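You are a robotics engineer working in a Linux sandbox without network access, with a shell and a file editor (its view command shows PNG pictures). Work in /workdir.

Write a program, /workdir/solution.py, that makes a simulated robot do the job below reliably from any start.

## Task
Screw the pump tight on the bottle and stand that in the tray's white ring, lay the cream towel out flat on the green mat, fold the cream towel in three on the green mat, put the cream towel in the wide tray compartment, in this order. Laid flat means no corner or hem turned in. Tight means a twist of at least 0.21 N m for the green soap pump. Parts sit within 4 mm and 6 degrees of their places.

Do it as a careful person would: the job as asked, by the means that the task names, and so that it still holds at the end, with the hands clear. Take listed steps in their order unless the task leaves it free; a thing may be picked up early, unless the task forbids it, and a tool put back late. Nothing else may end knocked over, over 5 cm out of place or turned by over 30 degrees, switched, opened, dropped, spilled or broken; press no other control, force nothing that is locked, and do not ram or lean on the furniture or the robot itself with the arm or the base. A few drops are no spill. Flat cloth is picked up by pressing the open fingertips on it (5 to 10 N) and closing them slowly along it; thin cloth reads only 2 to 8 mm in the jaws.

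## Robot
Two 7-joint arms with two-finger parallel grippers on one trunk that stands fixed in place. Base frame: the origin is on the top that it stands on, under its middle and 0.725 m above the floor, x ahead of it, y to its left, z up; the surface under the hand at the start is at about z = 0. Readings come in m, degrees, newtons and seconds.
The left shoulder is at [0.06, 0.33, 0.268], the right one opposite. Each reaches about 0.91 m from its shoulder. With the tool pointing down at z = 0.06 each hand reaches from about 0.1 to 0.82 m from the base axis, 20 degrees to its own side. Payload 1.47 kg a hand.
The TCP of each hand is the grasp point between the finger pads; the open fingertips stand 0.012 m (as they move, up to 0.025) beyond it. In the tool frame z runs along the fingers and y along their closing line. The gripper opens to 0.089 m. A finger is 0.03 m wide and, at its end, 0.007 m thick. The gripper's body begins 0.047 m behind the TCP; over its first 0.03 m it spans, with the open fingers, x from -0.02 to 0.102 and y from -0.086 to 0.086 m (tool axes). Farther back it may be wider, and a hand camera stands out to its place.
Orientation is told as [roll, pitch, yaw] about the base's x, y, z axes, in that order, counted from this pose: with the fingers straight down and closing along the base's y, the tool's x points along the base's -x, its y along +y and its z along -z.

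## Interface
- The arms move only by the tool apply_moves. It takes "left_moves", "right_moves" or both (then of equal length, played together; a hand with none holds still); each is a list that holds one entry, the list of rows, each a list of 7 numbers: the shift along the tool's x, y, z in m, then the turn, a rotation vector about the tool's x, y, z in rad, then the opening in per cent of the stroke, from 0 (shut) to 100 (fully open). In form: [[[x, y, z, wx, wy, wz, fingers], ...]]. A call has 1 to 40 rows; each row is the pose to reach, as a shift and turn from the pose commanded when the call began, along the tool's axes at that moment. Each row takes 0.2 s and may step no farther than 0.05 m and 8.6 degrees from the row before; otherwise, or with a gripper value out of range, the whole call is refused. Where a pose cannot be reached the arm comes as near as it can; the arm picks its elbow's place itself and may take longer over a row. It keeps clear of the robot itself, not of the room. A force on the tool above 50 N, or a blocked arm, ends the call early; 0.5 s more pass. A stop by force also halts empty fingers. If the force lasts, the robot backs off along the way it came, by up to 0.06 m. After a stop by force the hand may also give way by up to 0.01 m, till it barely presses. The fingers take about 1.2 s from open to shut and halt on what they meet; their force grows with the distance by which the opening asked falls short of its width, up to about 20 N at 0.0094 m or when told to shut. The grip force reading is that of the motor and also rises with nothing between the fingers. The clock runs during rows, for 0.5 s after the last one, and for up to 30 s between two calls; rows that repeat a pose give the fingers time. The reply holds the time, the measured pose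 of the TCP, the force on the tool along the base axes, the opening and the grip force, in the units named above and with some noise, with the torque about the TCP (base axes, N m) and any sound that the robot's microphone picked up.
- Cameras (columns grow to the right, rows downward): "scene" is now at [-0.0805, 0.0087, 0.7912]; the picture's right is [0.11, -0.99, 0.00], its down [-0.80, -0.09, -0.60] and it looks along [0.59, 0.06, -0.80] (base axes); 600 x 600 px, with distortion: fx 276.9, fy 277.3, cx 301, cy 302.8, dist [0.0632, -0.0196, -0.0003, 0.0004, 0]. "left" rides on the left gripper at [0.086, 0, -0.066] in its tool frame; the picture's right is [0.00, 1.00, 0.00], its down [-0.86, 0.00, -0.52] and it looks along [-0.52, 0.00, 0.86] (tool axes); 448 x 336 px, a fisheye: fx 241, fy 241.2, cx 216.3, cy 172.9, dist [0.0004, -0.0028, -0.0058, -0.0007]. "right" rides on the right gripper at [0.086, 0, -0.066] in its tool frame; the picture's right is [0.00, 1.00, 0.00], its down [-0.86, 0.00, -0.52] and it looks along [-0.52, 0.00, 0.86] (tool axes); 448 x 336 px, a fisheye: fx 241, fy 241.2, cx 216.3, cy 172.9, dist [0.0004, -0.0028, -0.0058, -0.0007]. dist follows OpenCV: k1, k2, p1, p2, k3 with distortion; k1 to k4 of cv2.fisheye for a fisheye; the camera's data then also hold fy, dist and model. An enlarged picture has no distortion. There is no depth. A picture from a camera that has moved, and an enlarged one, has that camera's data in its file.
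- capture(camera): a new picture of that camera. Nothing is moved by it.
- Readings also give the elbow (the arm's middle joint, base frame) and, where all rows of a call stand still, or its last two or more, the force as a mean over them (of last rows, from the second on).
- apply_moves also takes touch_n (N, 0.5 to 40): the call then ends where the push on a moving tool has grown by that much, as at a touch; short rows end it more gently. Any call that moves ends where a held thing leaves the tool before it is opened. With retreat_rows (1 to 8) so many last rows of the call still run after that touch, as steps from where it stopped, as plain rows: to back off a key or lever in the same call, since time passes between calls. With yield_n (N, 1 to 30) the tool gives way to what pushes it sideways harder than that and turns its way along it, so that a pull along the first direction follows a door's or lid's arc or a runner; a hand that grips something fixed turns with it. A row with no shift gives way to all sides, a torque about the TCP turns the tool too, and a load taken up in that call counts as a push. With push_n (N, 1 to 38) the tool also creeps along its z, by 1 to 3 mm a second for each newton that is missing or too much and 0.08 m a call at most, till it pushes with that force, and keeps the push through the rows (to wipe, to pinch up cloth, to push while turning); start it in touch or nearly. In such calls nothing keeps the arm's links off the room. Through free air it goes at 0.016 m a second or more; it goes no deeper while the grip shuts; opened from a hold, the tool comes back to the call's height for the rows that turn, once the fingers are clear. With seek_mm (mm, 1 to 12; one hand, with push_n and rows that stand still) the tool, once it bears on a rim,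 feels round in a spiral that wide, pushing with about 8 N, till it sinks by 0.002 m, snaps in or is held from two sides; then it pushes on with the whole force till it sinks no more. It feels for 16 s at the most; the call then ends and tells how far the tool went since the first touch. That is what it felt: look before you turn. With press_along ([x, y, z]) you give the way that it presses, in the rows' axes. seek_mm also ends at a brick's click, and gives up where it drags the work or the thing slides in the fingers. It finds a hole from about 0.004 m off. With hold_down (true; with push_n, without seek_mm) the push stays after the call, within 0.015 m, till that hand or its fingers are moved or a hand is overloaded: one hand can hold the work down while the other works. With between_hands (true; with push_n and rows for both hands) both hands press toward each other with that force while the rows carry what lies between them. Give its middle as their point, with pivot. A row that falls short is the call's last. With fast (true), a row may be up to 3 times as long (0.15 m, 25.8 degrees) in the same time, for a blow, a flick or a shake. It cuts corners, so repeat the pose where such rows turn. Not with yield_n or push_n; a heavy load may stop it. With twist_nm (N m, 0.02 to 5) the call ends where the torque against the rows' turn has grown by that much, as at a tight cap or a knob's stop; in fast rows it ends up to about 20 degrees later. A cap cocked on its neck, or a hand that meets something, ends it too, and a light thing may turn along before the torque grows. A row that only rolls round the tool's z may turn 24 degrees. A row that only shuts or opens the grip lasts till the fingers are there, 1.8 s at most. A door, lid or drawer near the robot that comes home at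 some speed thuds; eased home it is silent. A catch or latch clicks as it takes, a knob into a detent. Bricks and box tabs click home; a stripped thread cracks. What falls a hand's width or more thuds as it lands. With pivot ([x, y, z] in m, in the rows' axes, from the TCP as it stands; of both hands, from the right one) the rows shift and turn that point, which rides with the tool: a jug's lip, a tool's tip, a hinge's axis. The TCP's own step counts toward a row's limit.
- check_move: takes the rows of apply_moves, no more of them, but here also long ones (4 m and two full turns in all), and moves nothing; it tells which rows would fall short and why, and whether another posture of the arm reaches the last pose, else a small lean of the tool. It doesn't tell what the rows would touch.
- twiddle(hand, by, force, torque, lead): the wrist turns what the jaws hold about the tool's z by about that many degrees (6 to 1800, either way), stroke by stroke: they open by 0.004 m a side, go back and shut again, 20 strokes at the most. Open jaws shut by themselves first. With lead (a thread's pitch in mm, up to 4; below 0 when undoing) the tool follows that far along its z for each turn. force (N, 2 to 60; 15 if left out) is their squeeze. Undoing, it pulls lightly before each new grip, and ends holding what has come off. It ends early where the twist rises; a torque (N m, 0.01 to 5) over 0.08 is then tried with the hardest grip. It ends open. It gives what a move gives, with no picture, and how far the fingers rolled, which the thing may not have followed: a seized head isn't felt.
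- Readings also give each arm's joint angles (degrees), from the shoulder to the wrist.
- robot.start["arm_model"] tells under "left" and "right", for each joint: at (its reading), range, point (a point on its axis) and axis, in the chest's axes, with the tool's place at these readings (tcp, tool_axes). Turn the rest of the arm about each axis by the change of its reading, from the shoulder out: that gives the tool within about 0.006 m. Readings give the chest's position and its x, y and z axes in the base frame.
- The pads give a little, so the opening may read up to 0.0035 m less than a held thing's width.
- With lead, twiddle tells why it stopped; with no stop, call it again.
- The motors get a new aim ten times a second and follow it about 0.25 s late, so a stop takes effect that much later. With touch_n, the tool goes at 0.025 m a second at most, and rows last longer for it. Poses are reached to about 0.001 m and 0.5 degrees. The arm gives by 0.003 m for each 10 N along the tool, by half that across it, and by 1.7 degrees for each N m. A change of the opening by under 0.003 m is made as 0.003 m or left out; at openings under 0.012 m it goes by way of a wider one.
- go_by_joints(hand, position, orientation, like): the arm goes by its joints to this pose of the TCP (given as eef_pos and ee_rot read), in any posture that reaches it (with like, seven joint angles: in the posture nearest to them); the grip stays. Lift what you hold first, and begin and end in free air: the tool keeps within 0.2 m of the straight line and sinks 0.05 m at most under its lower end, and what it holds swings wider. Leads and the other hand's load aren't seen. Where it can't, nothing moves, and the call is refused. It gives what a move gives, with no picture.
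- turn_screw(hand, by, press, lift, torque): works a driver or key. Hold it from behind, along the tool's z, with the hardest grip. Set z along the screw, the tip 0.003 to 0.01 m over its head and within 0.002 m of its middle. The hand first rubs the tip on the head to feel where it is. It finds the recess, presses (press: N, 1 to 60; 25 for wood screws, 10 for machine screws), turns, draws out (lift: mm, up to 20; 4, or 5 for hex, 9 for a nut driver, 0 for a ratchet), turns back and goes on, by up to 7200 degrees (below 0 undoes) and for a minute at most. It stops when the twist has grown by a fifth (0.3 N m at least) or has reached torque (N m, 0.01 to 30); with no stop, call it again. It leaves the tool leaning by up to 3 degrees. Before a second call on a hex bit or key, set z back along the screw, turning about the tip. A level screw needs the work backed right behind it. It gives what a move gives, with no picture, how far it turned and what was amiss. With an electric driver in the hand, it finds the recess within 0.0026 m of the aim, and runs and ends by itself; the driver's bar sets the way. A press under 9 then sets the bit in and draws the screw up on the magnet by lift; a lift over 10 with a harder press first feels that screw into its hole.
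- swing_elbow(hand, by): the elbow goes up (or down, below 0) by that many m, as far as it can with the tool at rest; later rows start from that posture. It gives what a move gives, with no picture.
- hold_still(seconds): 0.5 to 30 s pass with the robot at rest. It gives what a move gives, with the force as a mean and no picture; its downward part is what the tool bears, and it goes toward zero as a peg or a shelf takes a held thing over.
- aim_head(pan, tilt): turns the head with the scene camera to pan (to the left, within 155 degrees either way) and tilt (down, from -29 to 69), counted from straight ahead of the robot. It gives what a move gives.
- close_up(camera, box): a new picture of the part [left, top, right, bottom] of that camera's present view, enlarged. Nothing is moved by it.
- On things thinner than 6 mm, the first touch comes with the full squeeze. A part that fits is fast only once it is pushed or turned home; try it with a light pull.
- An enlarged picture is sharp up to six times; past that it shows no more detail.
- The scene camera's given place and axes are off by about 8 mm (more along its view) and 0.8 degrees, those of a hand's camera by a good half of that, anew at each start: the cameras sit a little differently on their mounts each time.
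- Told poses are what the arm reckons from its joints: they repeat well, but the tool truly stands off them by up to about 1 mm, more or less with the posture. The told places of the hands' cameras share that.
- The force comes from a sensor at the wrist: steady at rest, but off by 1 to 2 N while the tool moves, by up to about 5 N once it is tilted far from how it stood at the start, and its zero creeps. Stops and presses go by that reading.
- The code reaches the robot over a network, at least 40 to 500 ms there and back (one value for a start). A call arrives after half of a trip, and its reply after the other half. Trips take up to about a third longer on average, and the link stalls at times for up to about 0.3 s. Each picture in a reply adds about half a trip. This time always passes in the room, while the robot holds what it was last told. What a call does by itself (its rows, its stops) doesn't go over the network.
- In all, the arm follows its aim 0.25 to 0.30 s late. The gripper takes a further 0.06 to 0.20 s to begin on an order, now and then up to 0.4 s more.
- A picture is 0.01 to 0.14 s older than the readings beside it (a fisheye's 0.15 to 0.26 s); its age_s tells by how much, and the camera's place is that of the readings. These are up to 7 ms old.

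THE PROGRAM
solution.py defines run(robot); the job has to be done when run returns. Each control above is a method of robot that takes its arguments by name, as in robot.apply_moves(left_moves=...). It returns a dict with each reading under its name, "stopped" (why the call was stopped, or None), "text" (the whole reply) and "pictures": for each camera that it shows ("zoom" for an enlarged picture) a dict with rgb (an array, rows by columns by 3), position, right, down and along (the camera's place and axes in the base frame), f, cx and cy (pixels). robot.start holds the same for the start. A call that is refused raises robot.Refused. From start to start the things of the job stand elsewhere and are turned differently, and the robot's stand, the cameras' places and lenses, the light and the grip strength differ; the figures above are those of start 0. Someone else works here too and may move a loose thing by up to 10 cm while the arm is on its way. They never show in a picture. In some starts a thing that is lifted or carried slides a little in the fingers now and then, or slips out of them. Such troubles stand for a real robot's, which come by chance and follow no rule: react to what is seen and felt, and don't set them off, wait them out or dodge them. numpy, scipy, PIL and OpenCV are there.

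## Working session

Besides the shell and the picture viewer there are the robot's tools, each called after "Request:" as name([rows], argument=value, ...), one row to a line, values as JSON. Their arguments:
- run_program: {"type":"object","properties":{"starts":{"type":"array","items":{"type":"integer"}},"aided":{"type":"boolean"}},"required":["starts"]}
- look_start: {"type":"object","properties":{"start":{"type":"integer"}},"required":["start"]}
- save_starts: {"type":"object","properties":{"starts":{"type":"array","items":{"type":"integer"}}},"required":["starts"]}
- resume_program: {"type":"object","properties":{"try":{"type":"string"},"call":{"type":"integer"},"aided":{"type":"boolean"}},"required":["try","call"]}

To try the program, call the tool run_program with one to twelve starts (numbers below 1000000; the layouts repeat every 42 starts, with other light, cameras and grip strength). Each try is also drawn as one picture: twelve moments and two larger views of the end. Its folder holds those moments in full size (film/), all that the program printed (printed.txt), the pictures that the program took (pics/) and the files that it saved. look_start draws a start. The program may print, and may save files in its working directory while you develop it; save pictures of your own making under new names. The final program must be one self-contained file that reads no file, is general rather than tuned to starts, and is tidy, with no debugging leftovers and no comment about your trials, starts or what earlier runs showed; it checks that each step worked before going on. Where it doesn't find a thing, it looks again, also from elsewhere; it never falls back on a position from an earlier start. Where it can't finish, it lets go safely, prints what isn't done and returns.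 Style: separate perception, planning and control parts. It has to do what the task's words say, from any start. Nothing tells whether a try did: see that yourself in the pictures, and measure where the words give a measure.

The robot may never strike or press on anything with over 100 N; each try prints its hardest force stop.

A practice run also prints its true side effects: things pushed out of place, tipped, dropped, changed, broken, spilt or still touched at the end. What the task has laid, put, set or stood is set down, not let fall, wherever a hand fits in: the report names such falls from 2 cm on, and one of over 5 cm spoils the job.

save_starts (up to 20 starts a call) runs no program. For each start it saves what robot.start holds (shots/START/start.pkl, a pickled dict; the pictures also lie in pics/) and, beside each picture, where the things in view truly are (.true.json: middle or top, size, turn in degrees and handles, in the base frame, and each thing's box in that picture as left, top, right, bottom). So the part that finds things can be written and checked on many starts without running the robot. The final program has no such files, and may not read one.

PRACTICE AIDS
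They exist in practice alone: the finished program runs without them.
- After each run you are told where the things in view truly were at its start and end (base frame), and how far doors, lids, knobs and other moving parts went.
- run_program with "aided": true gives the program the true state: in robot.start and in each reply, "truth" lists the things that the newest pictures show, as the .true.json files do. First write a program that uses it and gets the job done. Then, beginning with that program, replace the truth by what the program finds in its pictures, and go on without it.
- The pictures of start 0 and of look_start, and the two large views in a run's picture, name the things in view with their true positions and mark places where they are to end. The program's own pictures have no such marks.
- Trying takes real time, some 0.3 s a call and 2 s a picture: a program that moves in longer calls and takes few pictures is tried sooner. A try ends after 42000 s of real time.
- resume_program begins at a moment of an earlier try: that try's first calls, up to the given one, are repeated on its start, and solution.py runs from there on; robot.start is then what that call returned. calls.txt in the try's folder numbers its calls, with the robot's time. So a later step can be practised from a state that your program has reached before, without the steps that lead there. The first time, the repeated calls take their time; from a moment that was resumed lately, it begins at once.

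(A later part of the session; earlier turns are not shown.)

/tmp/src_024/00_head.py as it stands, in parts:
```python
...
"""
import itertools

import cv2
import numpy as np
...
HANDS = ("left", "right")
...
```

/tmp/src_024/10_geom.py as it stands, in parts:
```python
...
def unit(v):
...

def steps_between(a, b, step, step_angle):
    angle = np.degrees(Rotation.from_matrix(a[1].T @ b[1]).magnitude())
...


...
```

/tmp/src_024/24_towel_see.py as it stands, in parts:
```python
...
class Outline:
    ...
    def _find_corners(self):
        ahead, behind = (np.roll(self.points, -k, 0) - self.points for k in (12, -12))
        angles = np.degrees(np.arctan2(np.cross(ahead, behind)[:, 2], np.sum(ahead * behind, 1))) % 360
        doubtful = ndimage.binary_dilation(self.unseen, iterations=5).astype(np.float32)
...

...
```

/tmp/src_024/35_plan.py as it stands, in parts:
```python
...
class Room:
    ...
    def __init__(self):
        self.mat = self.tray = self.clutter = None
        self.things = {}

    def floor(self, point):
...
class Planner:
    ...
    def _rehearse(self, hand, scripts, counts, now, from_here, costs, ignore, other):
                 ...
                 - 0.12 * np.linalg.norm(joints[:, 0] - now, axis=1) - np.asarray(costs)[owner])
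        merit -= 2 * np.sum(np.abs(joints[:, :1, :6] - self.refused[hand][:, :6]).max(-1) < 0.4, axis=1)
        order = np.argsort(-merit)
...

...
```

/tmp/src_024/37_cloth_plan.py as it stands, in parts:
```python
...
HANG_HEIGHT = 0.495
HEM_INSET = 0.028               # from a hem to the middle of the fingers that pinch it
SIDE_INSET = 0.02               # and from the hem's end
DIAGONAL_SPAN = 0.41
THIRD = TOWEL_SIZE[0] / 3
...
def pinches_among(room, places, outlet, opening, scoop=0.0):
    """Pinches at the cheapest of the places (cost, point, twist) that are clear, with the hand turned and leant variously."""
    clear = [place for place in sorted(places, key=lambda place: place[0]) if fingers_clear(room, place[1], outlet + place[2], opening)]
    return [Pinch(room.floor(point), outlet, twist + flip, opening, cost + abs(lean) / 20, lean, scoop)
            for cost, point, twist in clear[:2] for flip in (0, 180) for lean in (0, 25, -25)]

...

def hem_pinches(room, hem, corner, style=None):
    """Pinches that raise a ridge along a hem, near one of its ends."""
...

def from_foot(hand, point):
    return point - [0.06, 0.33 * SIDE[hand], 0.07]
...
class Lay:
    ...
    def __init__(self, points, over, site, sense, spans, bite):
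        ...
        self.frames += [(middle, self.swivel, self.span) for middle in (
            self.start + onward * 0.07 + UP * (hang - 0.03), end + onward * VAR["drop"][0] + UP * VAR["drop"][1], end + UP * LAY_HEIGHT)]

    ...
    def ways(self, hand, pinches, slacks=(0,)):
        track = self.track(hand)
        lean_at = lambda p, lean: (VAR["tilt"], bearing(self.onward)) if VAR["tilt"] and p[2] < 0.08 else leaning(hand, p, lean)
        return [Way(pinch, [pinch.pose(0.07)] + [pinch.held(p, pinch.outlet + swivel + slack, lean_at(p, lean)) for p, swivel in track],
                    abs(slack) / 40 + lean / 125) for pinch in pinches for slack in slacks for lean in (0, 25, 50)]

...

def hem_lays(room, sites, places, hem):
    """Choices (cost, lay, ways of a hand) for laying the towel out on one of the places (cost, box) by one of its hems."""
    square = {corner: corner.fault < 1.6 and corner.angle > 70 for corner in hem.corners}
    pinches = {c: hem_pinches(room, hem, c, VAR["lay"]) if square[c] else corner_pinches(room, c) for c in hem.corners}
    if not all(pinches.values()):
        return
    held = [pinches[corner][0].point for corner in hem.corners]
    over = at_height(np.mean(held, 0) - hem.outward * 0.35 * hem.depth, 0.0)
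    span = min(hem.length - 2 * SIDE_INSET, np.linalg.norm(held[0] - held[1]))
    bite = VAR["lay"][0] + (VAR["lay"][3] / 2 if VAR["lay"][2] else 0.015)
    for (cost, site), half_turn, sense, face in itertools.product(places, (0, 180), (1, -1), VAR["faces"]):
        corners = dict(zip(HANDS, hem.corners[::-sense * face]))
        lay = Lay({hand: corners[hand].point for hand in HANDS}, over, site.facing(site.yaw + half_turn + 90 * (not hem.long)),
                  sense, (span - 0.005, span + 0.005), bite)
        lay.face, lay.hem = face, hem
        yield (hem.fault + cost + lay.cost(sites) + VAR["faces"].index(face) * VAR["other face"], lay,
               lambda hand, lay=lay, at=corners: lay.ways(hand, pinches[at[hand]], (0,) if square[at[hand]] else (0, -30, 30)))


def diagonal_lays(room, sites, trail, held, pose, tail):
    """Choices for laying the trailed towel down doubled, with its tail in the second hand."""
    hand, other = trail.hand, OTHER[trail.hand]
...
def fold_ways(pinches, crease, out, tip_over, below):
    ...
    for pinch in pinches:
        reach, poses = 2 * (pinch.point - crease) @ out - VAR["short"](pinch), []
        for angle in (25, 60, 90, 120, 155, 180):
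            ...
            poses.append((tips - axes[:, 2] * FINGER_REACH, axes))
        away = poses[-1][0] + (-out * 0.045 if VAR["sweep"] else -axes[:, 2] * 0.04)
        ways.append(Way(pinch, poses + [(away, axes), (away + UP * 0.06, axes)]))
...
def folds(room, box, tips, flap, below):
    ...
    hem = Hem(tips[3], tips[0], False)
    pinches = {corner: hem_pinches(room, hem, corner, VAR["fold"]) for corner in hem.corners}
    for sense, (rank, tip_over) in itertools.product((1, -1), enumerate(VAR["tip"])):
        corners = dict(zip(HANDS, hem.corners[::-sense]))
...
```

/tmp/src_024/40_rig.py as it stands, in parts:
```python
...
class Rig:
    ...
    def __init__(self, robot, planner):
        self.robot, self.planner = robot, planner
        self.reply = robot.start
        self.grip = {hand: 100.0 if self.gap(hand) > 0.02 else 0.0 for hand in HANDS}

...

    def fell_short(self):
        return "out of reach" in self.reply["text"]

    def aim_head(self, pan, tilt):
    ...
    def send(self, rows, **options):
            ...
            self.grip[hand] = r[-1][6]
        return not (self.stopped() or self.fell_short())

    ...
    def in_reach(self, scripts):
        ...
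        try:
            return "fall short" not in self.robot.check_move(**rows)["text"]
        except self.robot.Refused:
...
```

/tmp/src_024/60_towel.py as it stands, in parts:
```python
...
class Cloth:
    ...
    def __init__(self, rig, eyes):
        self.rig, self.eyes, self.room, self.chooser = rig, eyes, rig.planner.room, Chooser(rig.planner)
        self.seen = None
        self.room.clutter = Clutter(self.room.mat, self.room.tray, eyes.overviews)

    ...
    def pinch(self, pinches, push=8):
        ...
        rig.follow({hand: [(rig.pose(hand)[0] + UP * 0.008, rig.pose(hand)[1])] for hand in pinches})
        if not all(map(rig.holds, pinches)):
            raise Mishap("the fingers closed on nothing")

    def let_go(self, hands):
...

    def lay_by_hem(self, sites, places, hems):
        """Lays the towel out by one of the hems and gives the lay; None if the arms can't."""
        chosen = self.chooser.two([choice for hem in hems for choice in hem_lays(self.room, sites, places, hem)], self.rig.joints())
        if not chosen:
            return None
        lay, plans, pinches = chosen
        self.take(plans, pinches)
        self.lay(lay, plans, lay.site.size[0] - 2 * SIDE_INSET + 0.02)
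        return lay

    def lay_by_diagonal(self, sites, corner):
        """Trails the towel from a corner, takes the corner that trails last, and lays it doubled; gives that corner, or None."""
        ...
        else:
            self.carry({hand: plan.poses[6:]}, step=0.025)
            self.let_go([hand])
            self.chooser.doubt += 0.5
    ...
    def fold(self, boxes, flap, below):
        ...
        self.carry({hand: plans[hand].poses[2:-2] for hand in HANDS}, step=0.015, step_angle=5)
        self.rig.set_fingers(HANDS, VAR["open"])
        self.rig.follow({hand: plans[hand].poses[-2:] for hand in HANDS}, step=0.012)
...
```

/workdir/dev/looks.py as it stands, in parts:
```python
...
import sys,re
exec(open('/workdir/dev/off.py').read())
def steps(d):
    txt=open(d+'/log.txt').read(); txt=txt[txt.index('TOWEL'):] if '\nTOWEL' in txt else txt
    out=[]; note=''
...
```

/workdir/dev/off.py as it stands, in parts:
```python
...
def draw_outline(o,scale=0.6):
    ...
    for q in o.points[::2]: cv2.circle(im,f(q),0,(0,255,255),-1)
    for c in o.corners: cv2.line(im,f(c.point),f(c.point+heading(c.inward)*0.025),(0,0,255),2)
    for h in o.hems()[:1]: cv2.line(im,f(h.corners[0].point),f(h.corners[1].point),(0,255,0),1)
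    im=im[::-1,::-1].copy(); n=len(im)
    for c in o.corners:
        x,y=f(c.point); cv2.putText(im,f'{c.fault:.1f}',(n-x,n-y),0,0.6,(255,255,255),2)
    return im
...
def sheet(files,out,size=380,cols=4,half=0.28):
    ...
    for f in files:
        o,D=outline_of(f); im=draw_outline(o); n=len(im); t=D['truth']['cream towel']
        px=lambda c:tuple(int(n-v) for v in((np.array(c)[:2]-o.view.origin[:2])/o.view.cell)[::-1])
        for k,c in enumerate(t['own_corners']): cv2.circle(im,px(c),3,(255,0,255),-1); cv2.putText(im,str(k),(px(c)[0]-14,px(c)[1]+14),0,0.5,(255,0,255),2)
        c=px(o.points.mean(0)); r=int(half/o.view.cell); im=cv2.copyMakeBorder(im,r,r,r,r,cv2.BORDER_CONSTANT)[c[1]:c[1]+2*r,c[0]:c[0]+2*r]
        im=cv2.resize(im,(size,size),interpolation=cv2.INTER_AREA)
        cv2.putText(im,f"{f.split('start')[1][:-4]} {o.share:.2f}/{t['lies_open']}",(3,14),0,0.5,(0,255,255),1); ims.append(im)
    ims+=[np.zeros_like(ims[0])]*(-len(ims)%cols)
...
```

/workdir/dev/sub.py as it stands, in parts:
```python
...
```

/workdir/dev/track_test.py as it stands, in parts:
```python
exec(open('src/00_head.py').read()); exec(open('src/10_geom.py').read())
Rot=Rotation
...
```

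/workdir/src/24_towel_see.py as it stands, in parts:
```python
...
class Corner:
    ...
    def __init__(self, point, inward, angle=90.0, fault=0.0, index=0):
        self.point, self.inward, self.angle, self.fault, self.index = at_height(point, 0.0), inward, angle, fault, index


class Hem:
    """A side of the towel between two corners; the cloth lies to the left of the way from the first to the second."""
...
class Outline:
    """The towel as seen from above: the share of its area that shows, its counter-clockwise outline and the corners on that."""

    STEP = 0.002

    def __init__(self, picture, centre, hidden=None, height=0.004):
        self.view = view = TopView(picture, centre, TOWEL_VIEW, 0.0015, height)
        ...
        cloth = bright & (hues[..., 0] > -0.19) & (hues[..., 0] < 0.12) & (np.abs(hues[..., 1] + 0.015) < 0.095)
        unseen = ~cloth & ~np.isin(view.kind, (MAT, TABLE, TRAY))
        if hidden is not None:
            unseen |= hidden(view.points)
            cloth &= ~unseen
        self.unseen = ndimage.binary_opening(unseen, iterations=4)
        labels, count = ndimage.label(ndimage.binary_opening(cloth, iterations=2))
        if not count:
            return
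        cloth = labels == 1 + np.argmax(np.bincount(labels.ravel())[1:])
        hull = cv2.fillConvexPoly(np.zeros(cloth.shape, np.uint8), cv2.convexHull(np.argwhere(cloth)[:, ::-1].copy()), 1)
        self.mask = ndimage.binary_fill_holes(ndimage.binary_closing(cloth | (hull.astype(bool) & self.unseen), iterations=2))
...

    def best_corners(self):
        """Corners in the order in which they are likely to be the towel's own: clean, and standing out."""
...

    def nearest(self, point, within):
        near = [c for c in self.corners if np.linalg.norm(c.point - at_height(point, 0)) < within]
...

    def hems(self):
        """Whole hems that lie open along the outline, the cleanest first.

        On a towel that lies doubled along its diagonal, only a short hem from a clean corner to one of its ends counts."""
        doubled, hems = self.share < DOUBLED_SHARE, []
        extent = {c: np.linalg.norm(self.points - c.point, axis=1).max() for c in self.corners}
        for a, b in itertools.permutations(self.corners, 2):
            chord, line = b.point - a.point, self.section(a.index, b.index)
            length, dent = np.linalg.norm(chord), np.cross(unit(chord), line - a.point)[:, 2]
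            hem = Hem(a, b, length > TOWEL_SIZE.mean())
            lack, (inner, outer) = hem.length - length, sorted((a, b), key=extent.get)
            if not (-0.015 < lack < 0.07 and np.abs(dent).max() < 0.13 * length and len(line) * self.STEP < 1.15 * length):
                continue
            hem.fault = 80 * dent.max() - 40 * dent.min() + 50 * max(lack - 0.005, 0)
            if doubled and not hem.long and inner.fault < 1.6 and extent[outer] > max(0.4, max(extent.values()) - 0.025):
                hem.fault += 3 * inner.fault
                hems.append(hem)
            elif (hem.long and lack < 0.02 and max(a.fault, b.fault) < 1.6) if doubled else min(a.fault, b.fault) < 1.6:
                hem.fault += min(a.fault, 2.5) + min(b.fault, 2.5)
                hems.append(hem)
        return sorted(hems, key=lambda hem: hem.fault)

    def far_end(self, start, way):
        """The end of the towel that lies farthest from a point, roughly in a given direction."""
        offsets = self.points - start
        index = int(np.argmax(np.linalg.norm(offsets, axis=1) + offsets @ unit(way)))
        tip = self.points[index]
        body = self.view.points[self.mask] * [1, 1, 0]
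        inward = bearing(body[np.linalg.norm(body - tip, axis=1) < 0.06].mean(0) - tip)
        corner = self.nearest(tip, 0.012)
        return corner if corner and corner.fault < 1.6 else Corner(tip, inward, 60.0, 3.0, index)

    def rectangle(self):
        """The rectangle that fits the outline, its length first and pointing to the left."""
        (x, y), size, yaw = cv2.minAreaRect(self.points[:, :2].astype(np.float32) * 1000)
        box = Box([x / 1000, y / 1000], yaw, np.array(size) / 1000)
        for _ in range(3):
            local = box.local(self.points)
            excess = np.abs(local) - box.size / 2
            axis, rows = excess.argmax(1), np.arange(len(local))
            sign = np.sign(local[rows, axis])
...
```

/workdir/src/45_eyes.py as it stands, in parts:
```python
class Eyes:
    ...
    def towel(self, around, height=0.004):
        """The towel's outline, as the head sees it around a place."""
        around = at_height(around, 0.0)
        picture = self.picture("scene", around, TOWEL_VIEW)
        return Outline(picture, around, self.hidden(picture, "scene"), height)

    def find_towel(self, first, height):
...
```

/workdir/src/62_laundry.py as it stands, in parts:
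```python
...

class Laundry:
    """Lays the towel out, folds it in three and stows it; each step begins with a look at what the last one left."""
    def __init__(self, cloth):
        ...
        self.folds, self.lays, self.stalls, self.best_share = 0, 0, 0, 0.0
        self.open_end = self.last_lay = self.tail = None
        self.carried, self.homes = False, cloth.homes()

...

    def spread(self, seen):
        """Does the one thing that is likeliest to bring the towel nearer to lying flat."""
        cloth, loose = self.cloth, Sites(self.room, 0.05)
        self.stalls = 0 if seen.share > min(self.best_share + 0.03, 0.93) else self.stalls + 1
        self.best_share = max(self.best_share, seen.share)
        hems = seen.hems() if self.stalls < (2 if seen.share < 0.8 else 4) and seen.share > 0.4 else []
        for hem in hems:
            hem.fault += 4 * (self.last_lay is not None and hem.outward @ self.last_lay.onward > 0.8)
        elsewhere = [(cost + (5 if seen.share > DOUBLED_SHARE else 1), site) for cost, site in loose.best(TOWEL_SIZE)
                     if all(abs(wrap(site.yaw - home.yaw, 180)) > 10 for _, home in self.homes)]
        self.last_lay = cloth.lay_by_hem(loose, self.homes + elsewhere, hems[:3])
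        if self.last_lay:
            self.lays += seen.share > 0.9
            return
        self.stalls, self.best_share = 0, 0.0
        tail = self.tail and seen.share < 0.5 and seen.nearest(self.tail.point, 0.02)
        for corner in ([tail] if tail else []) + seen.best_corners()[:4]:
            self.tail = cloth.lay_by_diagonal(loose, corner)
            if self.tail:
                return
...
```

```bash
cd /workdir; cat > /tmp/ed.py <<'E'
exec(open('/workdir/dev/sub.py').read())
# --- perception
sub('24_towel_see.py','''    def __init__(self, picture, centre, hidden=None, height=0.004):''','''    def __init__(self, picture, centre, height, hidden, likely):''')
sub('24_towel_see.py','''    """The towel as seen from above: the share of its area that shows, its counter-clockwise outline and the corners on that."""
''','''    """The towel as seen from above: the share of its area that shows, its counter-clockwise outline and the corners on that.

    `hidden` and `likely` tell for points whether the camera can't see them and whether the towel is to be expected there."""
''')
sub('24_towel_see.py','''        unseen = ~cloth & ~np.isin(view.kind, (MAT, TABLE, TRAY))
        if hidden is not None:
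            unseen |= hidden(view.points)
            cloth &= ~unseen
        self.unseen = ndimage.binary_opening(unseen, iterations=4)
        labels, count = ndimage.label(ndimage.binary_opening(cloth, iterations=2))
        if not count:
            return
        cloth = labels == 1 + np.argmax(np.bincount(labels.ravel())[1:])
''','''        unseen = ~cloth & ~np.isin(view.kind, (MAT, TABLE, TRAY)) | hidden(view.points)
        self.unseen = ndimage.binary_opening(unseen, iterations=4)
        labels, count = ndimage.label(ndimage.binary_opening(cloth & ~unseen, iterations=2))
        areas = np.bincount(labels[likely(view.points)], minlength=count + 1)[1:]
        if not areas.any():
            return
        cloth = labels == 1 + np.argmax(areas)
''')
between('24_towel_see.py','    def best_corners(self):','    def nearest(','''    def best_corners(self, misses):
        """Corners in the order in which they are likely to be the towel's own: clean, standing out, and not missed before."""
        middle = at_height(self.view.points[self.mask].mean(0), 0.0)
        return sorted(self.corners, key=lambda c: c.fault - 40 * np.linalg.norm(c.point - middle) + count_near(misses, c.point, 0.08))

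''')
between('24_towel_see.py','    def hems(self):','    def far_end(','''    def hems(self):
        """Hems by which the towel may be laid out, the most promising first."""
        return sorted(self._upper_hems() + self._open_hems(), key=lambda hem: hem.fault)

    def _open_hems(self):
        """Whole hems that lie along the outline.

        On a towel that lies doubled along its diagonal, only a short hem from a clean corner to one of its ends counts."""
        doubled, hems = self.share < DOUBLED_SHARE, []
        extent = {c: np.linalg.norm(self.points - c.point, axis=1).max() for c in self.corners}
        for a, b in itertools.permutations(self.corners, 2):
            chord, line = b.point - a.point, self.section(a.index, b.index)
            length, dent = np.linalg.norm(chord), np.cross(unit(chord), line - a.point)[:, 2]
            hem = Hem(a, b, length > TOWEL_SIZE.mean())
            lack, (inner, outer) = hem.length - length, sorted((a, b), key=extent.get)
            if not (-0.015 < lack < 0.07 and np.abs(dent).max() < 0.13 * length and len(line) * self.STEP < 1.15 * length):
                continue
            hem.fault = 80 * dent.max() - 40 * dent.min() + 90 * max(lack - 0.01, 0)
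            if doubled and not hem.long and inner.clean and extent[outer] > max(0.4, max(extent.values()) - 0.025):
                hem.fault += 3 * inner.fault + 4
                hems.append(hem)
            elif (hem.long and lack < 0.02 and a.clean and b.clean) if doubled else a.clean or b.clean:
                hem.fault += min(a.fault, 2.5) + min(b.fault, 2.5)
                hems.append(hem)
        return hems

    def _upper_hems(self):
        """Long hems that run from a clean corner, over the lower layer of a doubled towel, to one of its ends."""
        hems = []
        for corner, side in itertools.product(self.corners if self.share < DOUBLED_SHARE else [], (1, -1)):
            way = heading(corner.inward - side * corner.angle / 2)
            end = self.far_end(corner.point, way)
            chord = end.point - corner.point
            if corner.clean and corner.angle > 70 and 0.365 < np.linalg.norm(chord) < 0.435 and unit(chord) @ way > 0.97:
                hem, plain = Hem(*(corner, end)[::side], True), self._edge_along(corner.point, end.point)
                hem.fault = 2 * corner.fault + 500 * max(0.02 - plain, 0) + 60 * max(0.4 - np.linalg.norm(chord), 0)
                hems += [hem] if plain > 0.011 else []
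        return hems

    def _edge_along(self, start, end):
        """How plainly an edge of the cloth shows, as a dark line or as the outline, along a slightly bent line."""
        view, side, t = self.view, np.cross(UP, unit(end - start)), np.linspace(0.3, 0.75, 40)
        bow, drift = (grid.reshape(-1, 1) for grid in np.meshgrid(np.arange(-0.024, 0.025, 0.002), np.arange(-0.04, 0.041, 0.004)))
        lines = start + (end - start) * t[:, None] + side * (4 * bow * t * (1 - t) + drift * t * t)[..., None]
        light = ndimage.gaussian_filter(np.log(view.colours.mean(-1) + 3), 1.0)
        dip = np.minimum(view.at(light, lines + side * 0.005), view.at(light, lines - side * 0.005)) - view.at(light, lines)
        depth = view.at(ndimage.distance_transform_edt(self.mask) * view.cell, lines)
        return np.where(depth > 0.006, np.clip(dip, -0.02, 0.04), 0.018 * (depth > 0)).mean(1).max()

''')
sub('24_towel_see.py','''inward, angle, fault, index

''','''inward, angle, fault, index
        self.clean = fault < 1.6

''')
sub('24_towel_see.py','corner if corner and corner.fault < 1.6 else','corner if corner and corner.clean else')
sub('10_geom.py','''def steps_between(''','''def count_near(points, point, radius):
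    return sum(np.linalg.norm((other - point)[:2]) < radius for other in points)


def steps_between(''')
sub('45_eyes.py','''        around = at_height(around, 0.0)
        picture = self.picture("scene", around, TOWEL_VIEW)
        return Outline(picture, around, self.hidden(picture, "scene"), height)
''','''        around, mat, tray = at_height(around, 0.0), self.room.mat, self.room.tray
        picture = self.picture("scene", around, TOWEL_VIEW)
        return Outline(picture, around, height, self.hidden(picture, "scene"),
                       lambda points: (mat.distance(points) < 0.02) | (tray.distance(points) < 0))
''')
# --- planning
sub('35_plan.py','''        self.things = {}
''','''        self.things, self.misses = {}, []
''')
sub('35_plan.py','merit -= 2 * np.sum(np.abs','merit -= 4 * np.sum(np.abs')
sub('37_cloth_plan.py','''HEM_INSET = 0.028               # from a hem to the middle of the fingers that pinch it
SIDE_INSET = 0.02               # and from the hem's end
''','''HEM_INSET = 0.014               # from a hem to the middle of the fingers that pinch it
SIDE_INSET = 0.02               # and from the hem's end
HEM_OPENING = 0.036
HEM_BITE = HEM_INSET + HEM_OPENING / 2          # the depth of the cloth that such a pinch gathers
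''')
sub('37_cloth_plan.py','''    clear = [place for place in sorted(places, key=lambda place: place[0]) if fingers_clear(room, place[1], outlet + place[2], opening)]
''','''    places = sorted(((cost + 2 * count_near(room.misses, point, 0.008), point, twist) for cost, point, twist in places), key=lambda place: place[0])
    clear = [place for place in places if fingers_clear(room, place[1], outlet + place[2], opening)]
''')
between('37_cloth_plan.py','def hem_pinches(','def from_foot(','''def hem_pinches(room, hem, corner):
    """Pinches that raise a ridge along a hem, near one of its ends."""
    along = hem.along if corner is hem.corners[0] else -hem.along
    places = [(40 * more + 120 * deeper, corner.point + along * (SIDE_INSET + more) - hem.outward * (HEM_INSET + deeper), 90)
              for more in (0.0, 0.02, 0.045) for deeper in (0.0, 0.01, 0.025)]
    return pinches_among(room, places, bearing(-hem.outward), HEM_OPENING)


''')
sub('37_cloth_plan.py','end + onward * VAR["drop"][0] + UP * VAR["drop"][1], end','end + onward * 0.004 + UP * 0.035, end')
sub('37_cloth_plan.py','''        lean_at = lambda p, lean: (VAR["tilt"], bearing(self.onward)) if VAR["tilt"] and p[2] < 0.08 else leaning(hand, p, lean)
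''','')
sub('37_cloth_plan.py','lean_at(p, lean)) for p, swivel in track],\n                    abs','leaning(hand, p, lean)) for p, swivel in track],\n                    abs')
between('37_cloth_plan.py','def hem_lays(','def diagonal_lays(','''def hem_lays(room, sites, places, hem):
    """Choices (cost, (lay, hem, face), ways of a hand) for laying the towel out on one of the places (cost, box) by a hem.

    The face that is up stays up (1) or, from two clean corners, may come to lie below (-1)."""
    square = {corner: corner.clean and corner.angle > 70 for corner in hem.corners}
    pinches = {c: hem_pinches(room, hem, c) if square[c] else corner_pinches(room, c) for c in hem.corners}
    if not all(pinches.values()):
        return
    held = [pinches[corner][0].point for corner in hem.corners]
    over = at_height(np.mean(held, 0) - hem.outward * 0.35 * hem.depth, 0.0)
    span = min(hem.length - 2 * SIDE_INSET, np.linalg.norm(held[0] - held[1]))
    faces = (1, -1) if all(square.values()) else (1,)
    for (cost, site), half_turn, sense, face in itertools.product(places, (0, 180), (1, -1), faces):
        corners = dict(zip(HANDS, hem.corners[::-sense * face]))
        lay = Lay({hand: corners[hand].point for hand in HANDS}, over, site.facing(site.yaw + half_turn + 90 * (not hem.long)),
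                  sense, (span - 0.005, span + 0.005), HEM_BITE)
        yield (hem.fault + cost + lay.cost(sites) + 3 * (face < 0), (lay, hem, face),
               lambda hand, lay=lay, at=corners: lay.ways(hand, pinches[at[hand]], (0,) if square[at[hand]] else (0, -30, 30)))


''')
sub('37_cloth_plan.py','@ out - VAR["short"](pinch), []','@ out - 0.012 - pinch.opening / 2, []')
sub('37_cloth_plan.py','''(-out * 0.045 if VAR["sweep"] else -axes[:, 2] * 0.04)''','''-axes[:, 2] * 0.04''')
sub('37_cloth_plan.py','poses[-1][0] + -axes','poses[-1][0] - axes')
sub('37_cloth_plan.py','hem_pinches(room, hem, corner, VAR["fold"])','hem_pinches(room, hem, corner)')
sub('37_cloth_plan.py','enumerate(VAR["tip"])','enumerate((45, 0))')
# --- control
sub('00_head.py','import itertools\n','import itertools\nimport re\n')
sub('40_rig.py','''        self.reply = robot.start
''','''        self.reply, self.tolerance = robot.start, 0.0
''')
sub('40_rig.py','''    def fell_short(self):
        return "out of reach" in self.reply["text"]
''','''    def falls_short(self, text):
        """Whether a reply tells of rows that are out of reach by more than the tolerance."""
        misses = [float(m) + float(degrees) / 500 for m, degrees in re.findall(r"short by ([\\d.]+) m and ([\\d.]+) degrees", text)]
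        return ("out of reach" in text or "fall short" in text) and max(misses, default=1.0) >= self.tolerance
''')
sub('40_rig.py','self.stopped() or self.fell_short())','self.stopped() or self.falls_short(self.reply["text"]))')
sub('40_rig.py','''return "fall short" not in self.robot.check_move(**rows)["text"]''','''return not self.falls_short(self.robot.check_move(**rows)["text"])''')
sub('60_towel.py','''        self.seen = None
''','''        self.seen, rig.tolerance = None, 0.012
''')
sub('60_towel.py','''        if not all(map(rig.holds, pinches)):
            raise Mishap("the fingers closed on nothing")
''','''        missed = [pinch.point for hand, pinch in pinches.items() if not rig.holds(hand)]
        self.room.misses = self.room.misses + missed if missed else []
        if missed:
            raise Mishap("the fingers closed on nothing")
''')
between('60_towel.py','    def lay_by_hem(','    def lay_by_diagonal(','''    def lay_by_hem(self, sites, places, hems):
        """Lays the towel out by one of the hems; gives the lay, that hem and the face that is up, or None if the arms can't."""
        chosen = self.chooser.two([choice for hem in hems for choice in hem_lays(self.room, sites, places, hem)], self.rig.joints())
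        if not chosen:
            return None
        (lay, hem, face), plans, pinches = chosen
        self.take(plans, pinches)
        self.lay(lay, plans, hem.length - 2 * SIDE_INSET + 0.02)
        return lay, hem, face

''')
sub('60_towel.py','''            self.carry({hand: plan.poses[6:]}, step=0.025)
''','''            top, axes = plan.poses[3]
            self.carry({hand: [(top, axes), (at_height(top, 0.33), axes), plan.poses[6]]}, step=0.03, smooth=True)
''')
sub('60_towel.py','VAR["open"]','25')
between('62_laundry.py','VAR =','class Laundry','''VAR = {"stow": (0.012, 90, 0.07, 8)}


''')
sub('62_laundry.py','''        self.open_end = self.last_lay = self.tail = None
''','''        self.open_end = self.tail = None
        self.tried = []         # the outward bearings of the hems that have been held since the towel last opened further
''')
between('62_laundry.py','    def spread(',None,'''    def spread(self, seen):
        """Does the one thing that is likeliest to bring the towel nearer to lying flat."""
        cloth, loose = self.cloth, Sites(self.room, 0.05)
        if seen.share > min(self.best_share + 0.03, 0.93):
            self.stalls, self.tried = 0, self.tried[-1:]
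        else:
            self.stalls += 1
        self.best_share = max(self.best_share, seen.share)
        hems = seen.hems() if self.stalls < (2 if seen.share < 0.8 else 4) and seen.share > 0.4 else []
        for hem in hems:
            hem.fault += 5 * sum(abs(wrap(bearing(hem.outward) - tried)) < 40 for tried in self.tried)
        elsewhere = [(cost + (5 if seen.share > DOUBLED_SHARE else 1), site) for cost, site in loose.best(TOWEL_SIZE)
                     if all(abs(wrap(site.yaw - home.yaw, 180)) > 10 for _, home in self.homes)]
        laid = cloth.lay_by_hem(loose, self.homes + elsewhere, sorted(hems, key=lambda hem: hem.fault)[:3])
        if laid:
            lay, hem, face = laid
            self.tried = [bearing(lay.onward) + face * (tried - bearing(hem.outward)) for tried in self.tried] + [bearing(lay.onward)]
            self.lays += seen.share > 0.9
            return
        self.stalls, self.best_share, self.tried = 0, 0.0, []
        tail = self.tail and seen.share < 0.5 and not self.room.misses and seen.nearest(self.tail.point, 0.02)
        for corner in ([tail] if tail else []) + seen.best_corners(self.room.misses)[:4]:
            self.tail = cloth.lay_by_diagonal(loose, corner)
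            if self.tail:
                return
        raise Failure("the towel is out of reach")


''')
E
python3 /tmp/ed.py; grep -n "fell_short" src/*.py
cat >> dev/off.py <<'E'
def outl(f):
    p,D=loadc(f); room=true_room(D['truth']); st,_=load(0)
    class E: pass
    e=E(); e.rig=E(); e.rig.joints=lambda:D['joints']; e.planner=Planner(st,room)
    c=D['truth']['cream towel']['centre']
    return Outline(p,at_height(c,0),0.004,Eyes.hidden(e,p,'scene'),lambda P:(room.mat.distance(P)<0.02)|(room.tray.distance(P)<0)),D
E
cat > dev/mh.py <<'E'
# mh.py out run... : hems found on doubled towels
exec(open('/workdir/dev/off.py').read())
import re
ims=[]
for d in sorted(sum((glob.glob(f'/workdir/runs/{r}_start*') for r in sys.argv[2:]),[])):
    last=None
    for n in re.findall(r'^LOOK (\d+)',open(d+'/log.txt').read(),re.M):
        f=f'{d}/c{int(n):03d}.pkl'
        try: t=pickle.load(open(f,'rb'))['truth']['cream towel']
        except Exception: continue
        C=np.array(t['own_corners'])
        if not 0.4<t['lies_open']<0.7 or t['top_z']<0.011 or (last is not None and np.abs(C-last).max()<0.01): continue
        last=C; o,D=outl(f)
        if np.linalg.norm(o.points[:,None]-o.points[::5],axis=-1).max()<0.4: continue
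        im=np.clip(o.view.colours*170/np.percentile(o.view.colours,97),0,255).astype(np.uint8)[:,:,::-1].copy()
        px=lambda P:tuple(int(round(v)) for v in((np.asarray(P)[:2]-o.view.origin[:2])/o.view.cell)[::-1])
        for k,h in enumerate(o.hems()):
            a,b=(c.point for c in h.corners); col=(0,0,255) if h.long else (255,100,0)
            for c in (a,b): cv2.circle(im,px(c),4,col,-1)
            cv2.line(im,px(a),px(a+(b-a)*0.15),col,2); cv2.line(im,px(b),px(b+(a-b)*0.15),col,2)
            cv2.putText(im,f'{h.fault:.1f}',px((a+b)/2+h.outward*0.03),0,0.7,col,2)
        c=px(o.points.mean(0)); r=190; im=cv2.copyMakeBorder(im,r,r,r,r,cv2.BORDER_CONSTANT)[c[1]:c[1]+2*r,c[0]:c[0]+2*r].copy()
        cv2.putText(im,f.split('runs/')[1][1:-4].replace('_start',':'),(3,14),0,0.55,(0,255,255),1); ims.append(cv2.resize(im,(250,250),interpolation=cv2.INTER_AREA))
print(len(ims)); ims+=[np.zeros_like(ims[0])]*(-len(ims)%8)
cv2.imwrite(sys.argv[1],np.vstack([np.hstack(ims[i:i+8]) for i in range(0,len(ims),8)]))
E
time python3 dev/mh.py /tmp/a.png 024 022
```

```text
53
real	0m15.419s
user	0m14.390s
sys	0m1.052s
```

View /tmp/a.png

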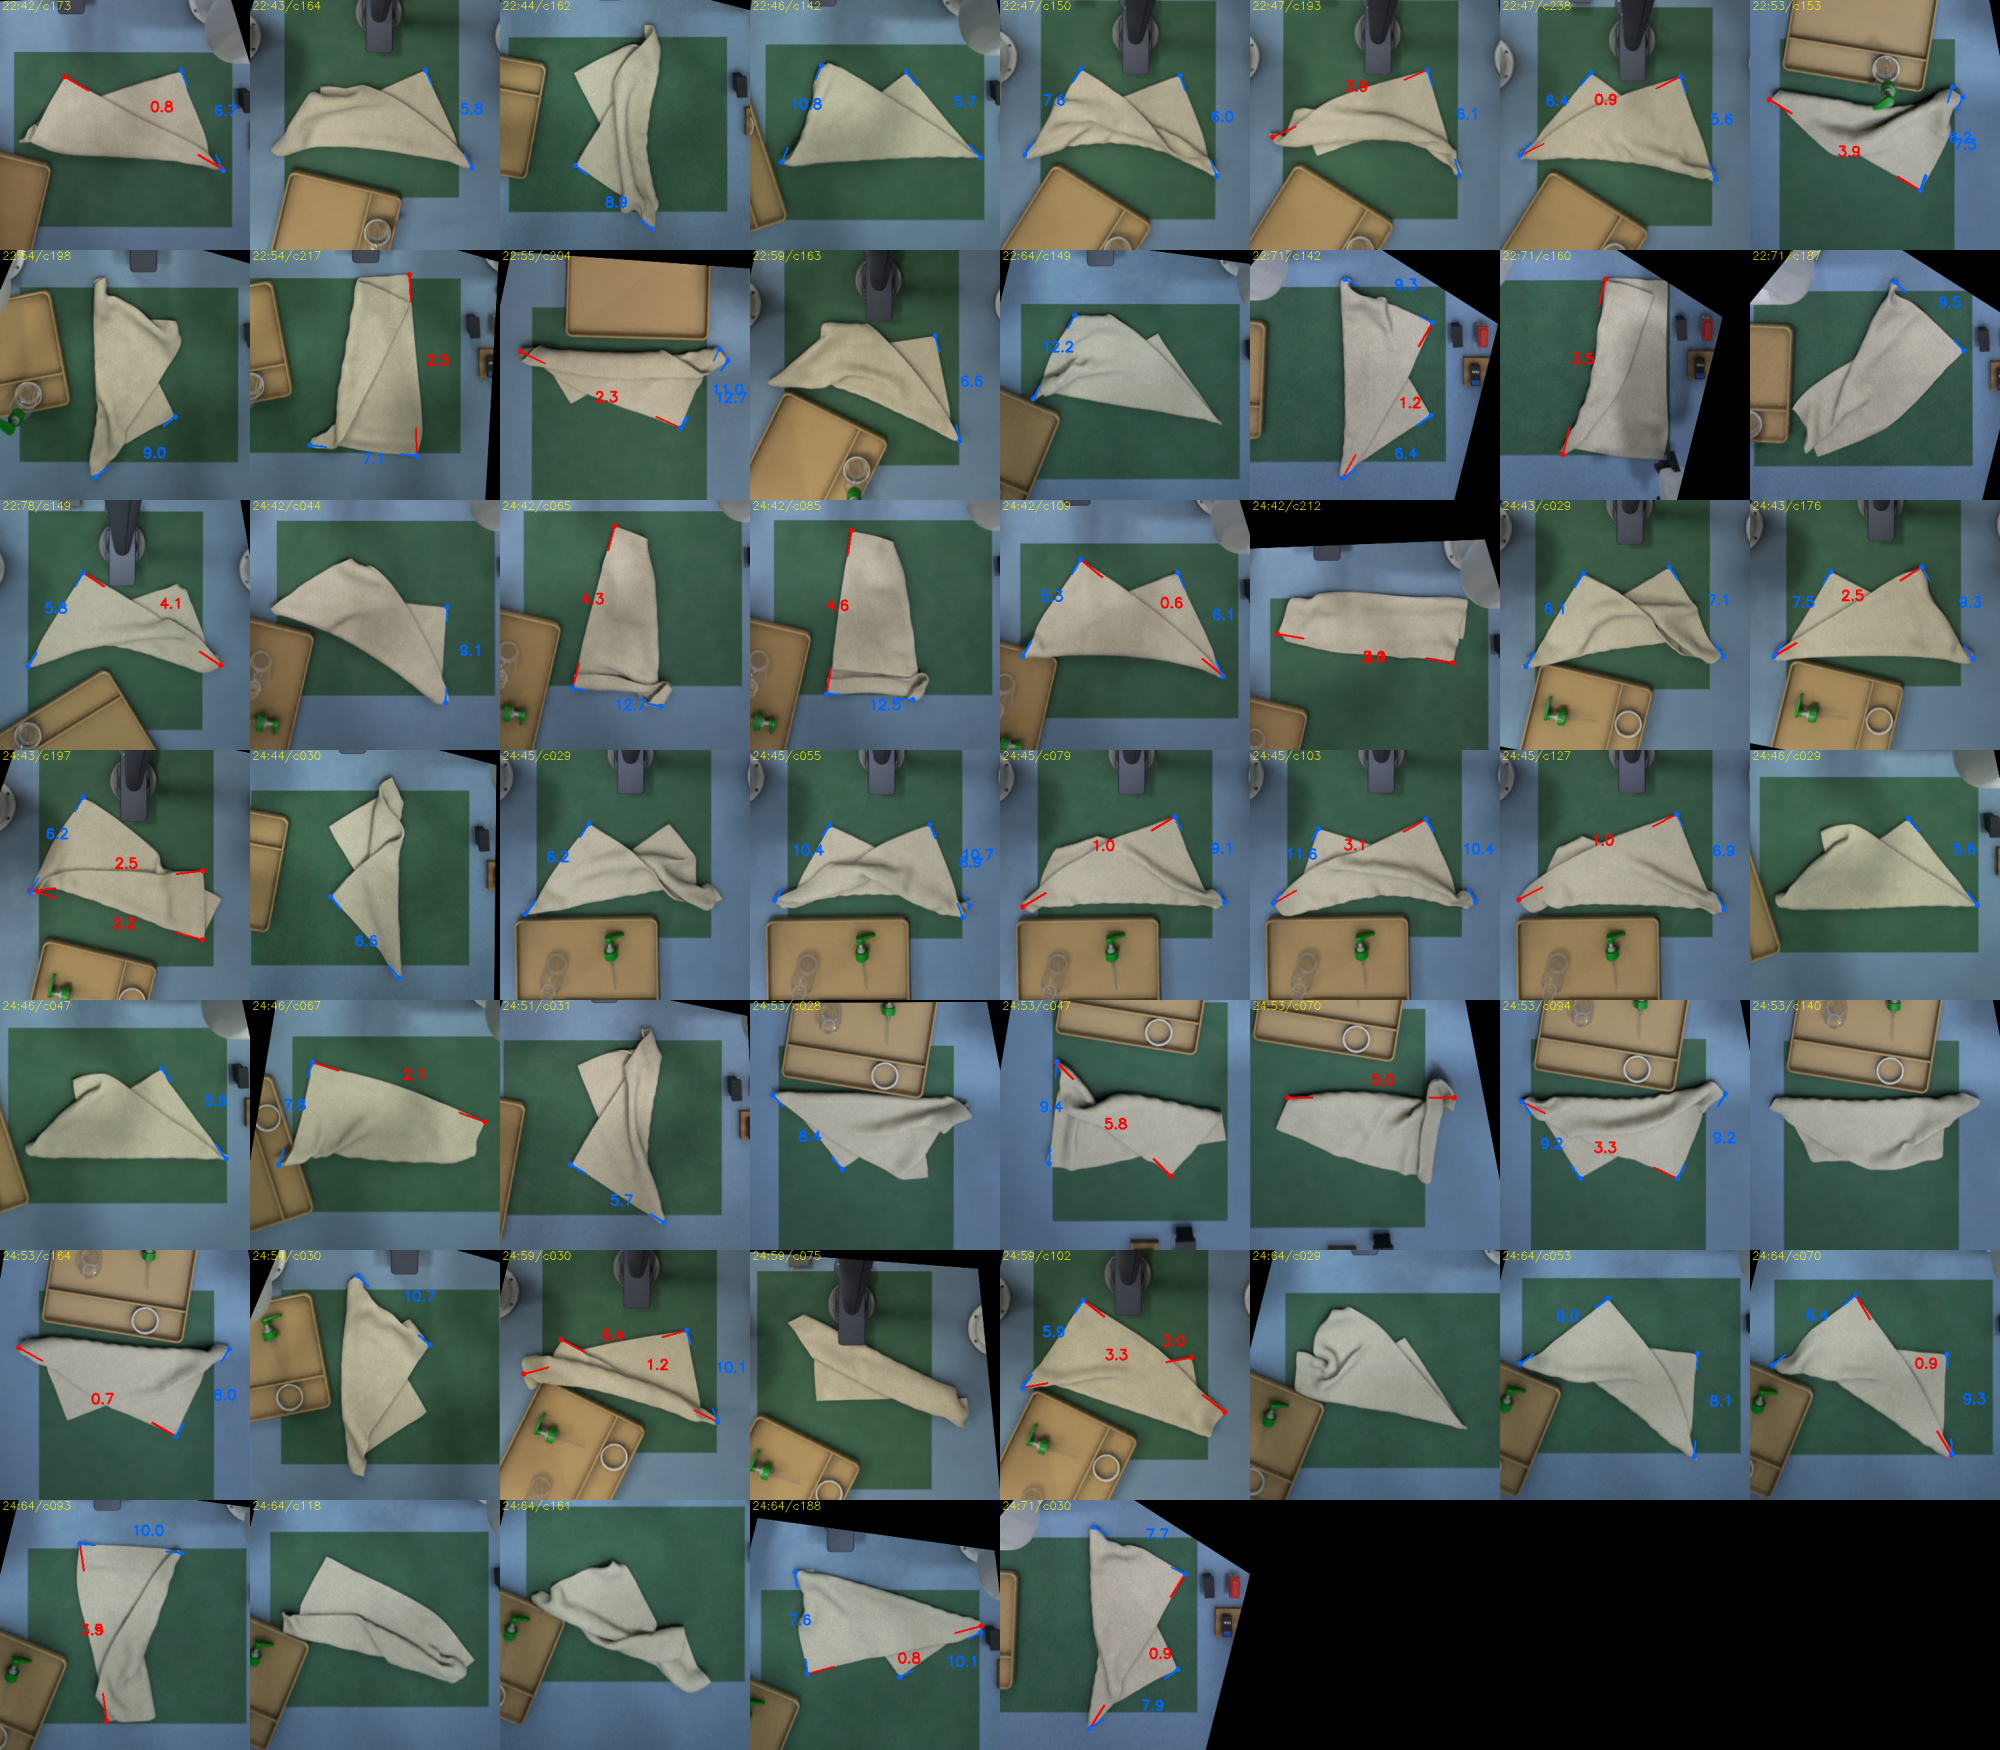

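```bash
cd /workdir; cat > /tmp/ed.py <<'E'
exec(open('/workdir/dev/sub.py').read())
between('24_towel_see.py','    def _upper_hems(','    def far_end(','''    def _upper_hems(self):
        """Long hems that run from a clean corner, over the lower layer of a doubled towel, to one of its ends."""
        hems = []
        for corner, side in itertools.product(self.corners if self.share < DOUBLED_SHARE else [], (1, -1)):
            way = heading(corner.inward - side * corner.angle / 2)
            end = self.far_end(corner.point, way)
            length = np.linalg.norm(end.point - corner.point)
            if corner.clean and corner.angle > 70 and 0.35 < length < 0.435 and (end.point - corner.point) @ way > 0.93 * length:
                hem, plain = Hem(*(corner, end)[::side], True), self._runs_on_top(corner, side)
                hem.fault = 2 * corner.fault + 300 * max(0.025 - plain, 0) + 50 * max(0.4 - length, 0)
                hems += [hem] if plain > 0.012 else []
        return hems

    def _runs_on_top(self, corner, side):
        """How plainly a side of a corner goes on as a dark line beyond the notch where it meets other cloth."""
        order = (corner.index + side * np.arange(140)) % len(self.points)
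        notches = [k for k in range(20, 140) if self.angles[order[k]] > 200
                   and self.angles[order[k]] == self.angles[order[k - 8:k + 9]].max()]
        if not notches:
            return 0.02
        view, (before, near, notch) = self.view, self.points[order[notches[0] - np.array([20, 3, 0])]]
        light = ndimage.gaussian_filter(np.log(view.colours.mean(-1) + 3), 1.0)
        best = 0.0
        for bend, offset in itertools.product(range(-24, 25, 3), np.arange(-0.006, 0.007, 0.0015)):
            along, across = (heading(bearing(near - before) + bend + turned) for turned in (0, 90))
            line = notch + across * offset + along * np.linspace(0.012, 0.06, 25)[:, None]
            dip = np.minimum(view.at(light, line + across * 0.005), view.at(light, line - across * 0.005)) - view.at(light, line)
            best = max(best, np.clip(dip, -0.02, 0.05).mean())
        return best

''')
sub('24_towel_see.py','''        angles = np.degrees(np.arctan2(np.cross(ahead''','''        self.angles = angles = np.degrees(np.arctan2(np.cross(ahead''')
E
python3 /tmp/ed.py
cat > /tmp/p.py <<'E'
s=open('/workdir/dev/mh.py').read()
s=s.replace("        c=px(o.points.mean(0))","""        for c in o.corners:
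            for side in (1,-1):
                way=heading(c.inward-side*c.angle/2); e=o.far_end(c.point,way); L=np.linalg.norm(e.point-c.point)
                if c.clean and c.angle>70 and L>0.33 and (e.point-c.point)@way>0.85*L: cv2.putText(im,f'{1000*o._runs_on_top(c,side):.0f}',px(c.point),0,0.7,(0,255,255),2)
        c=px(o.points.mean(0))""")
open('/workdir/dev/mh.py','w').write(s)
E
python3 /tmp/p.py; time python3 dev/mh.py /tmp/a.png 024 022
```

```text
53
real	0m16.675s
user	0m15.889s
sys	0m0.911s
```

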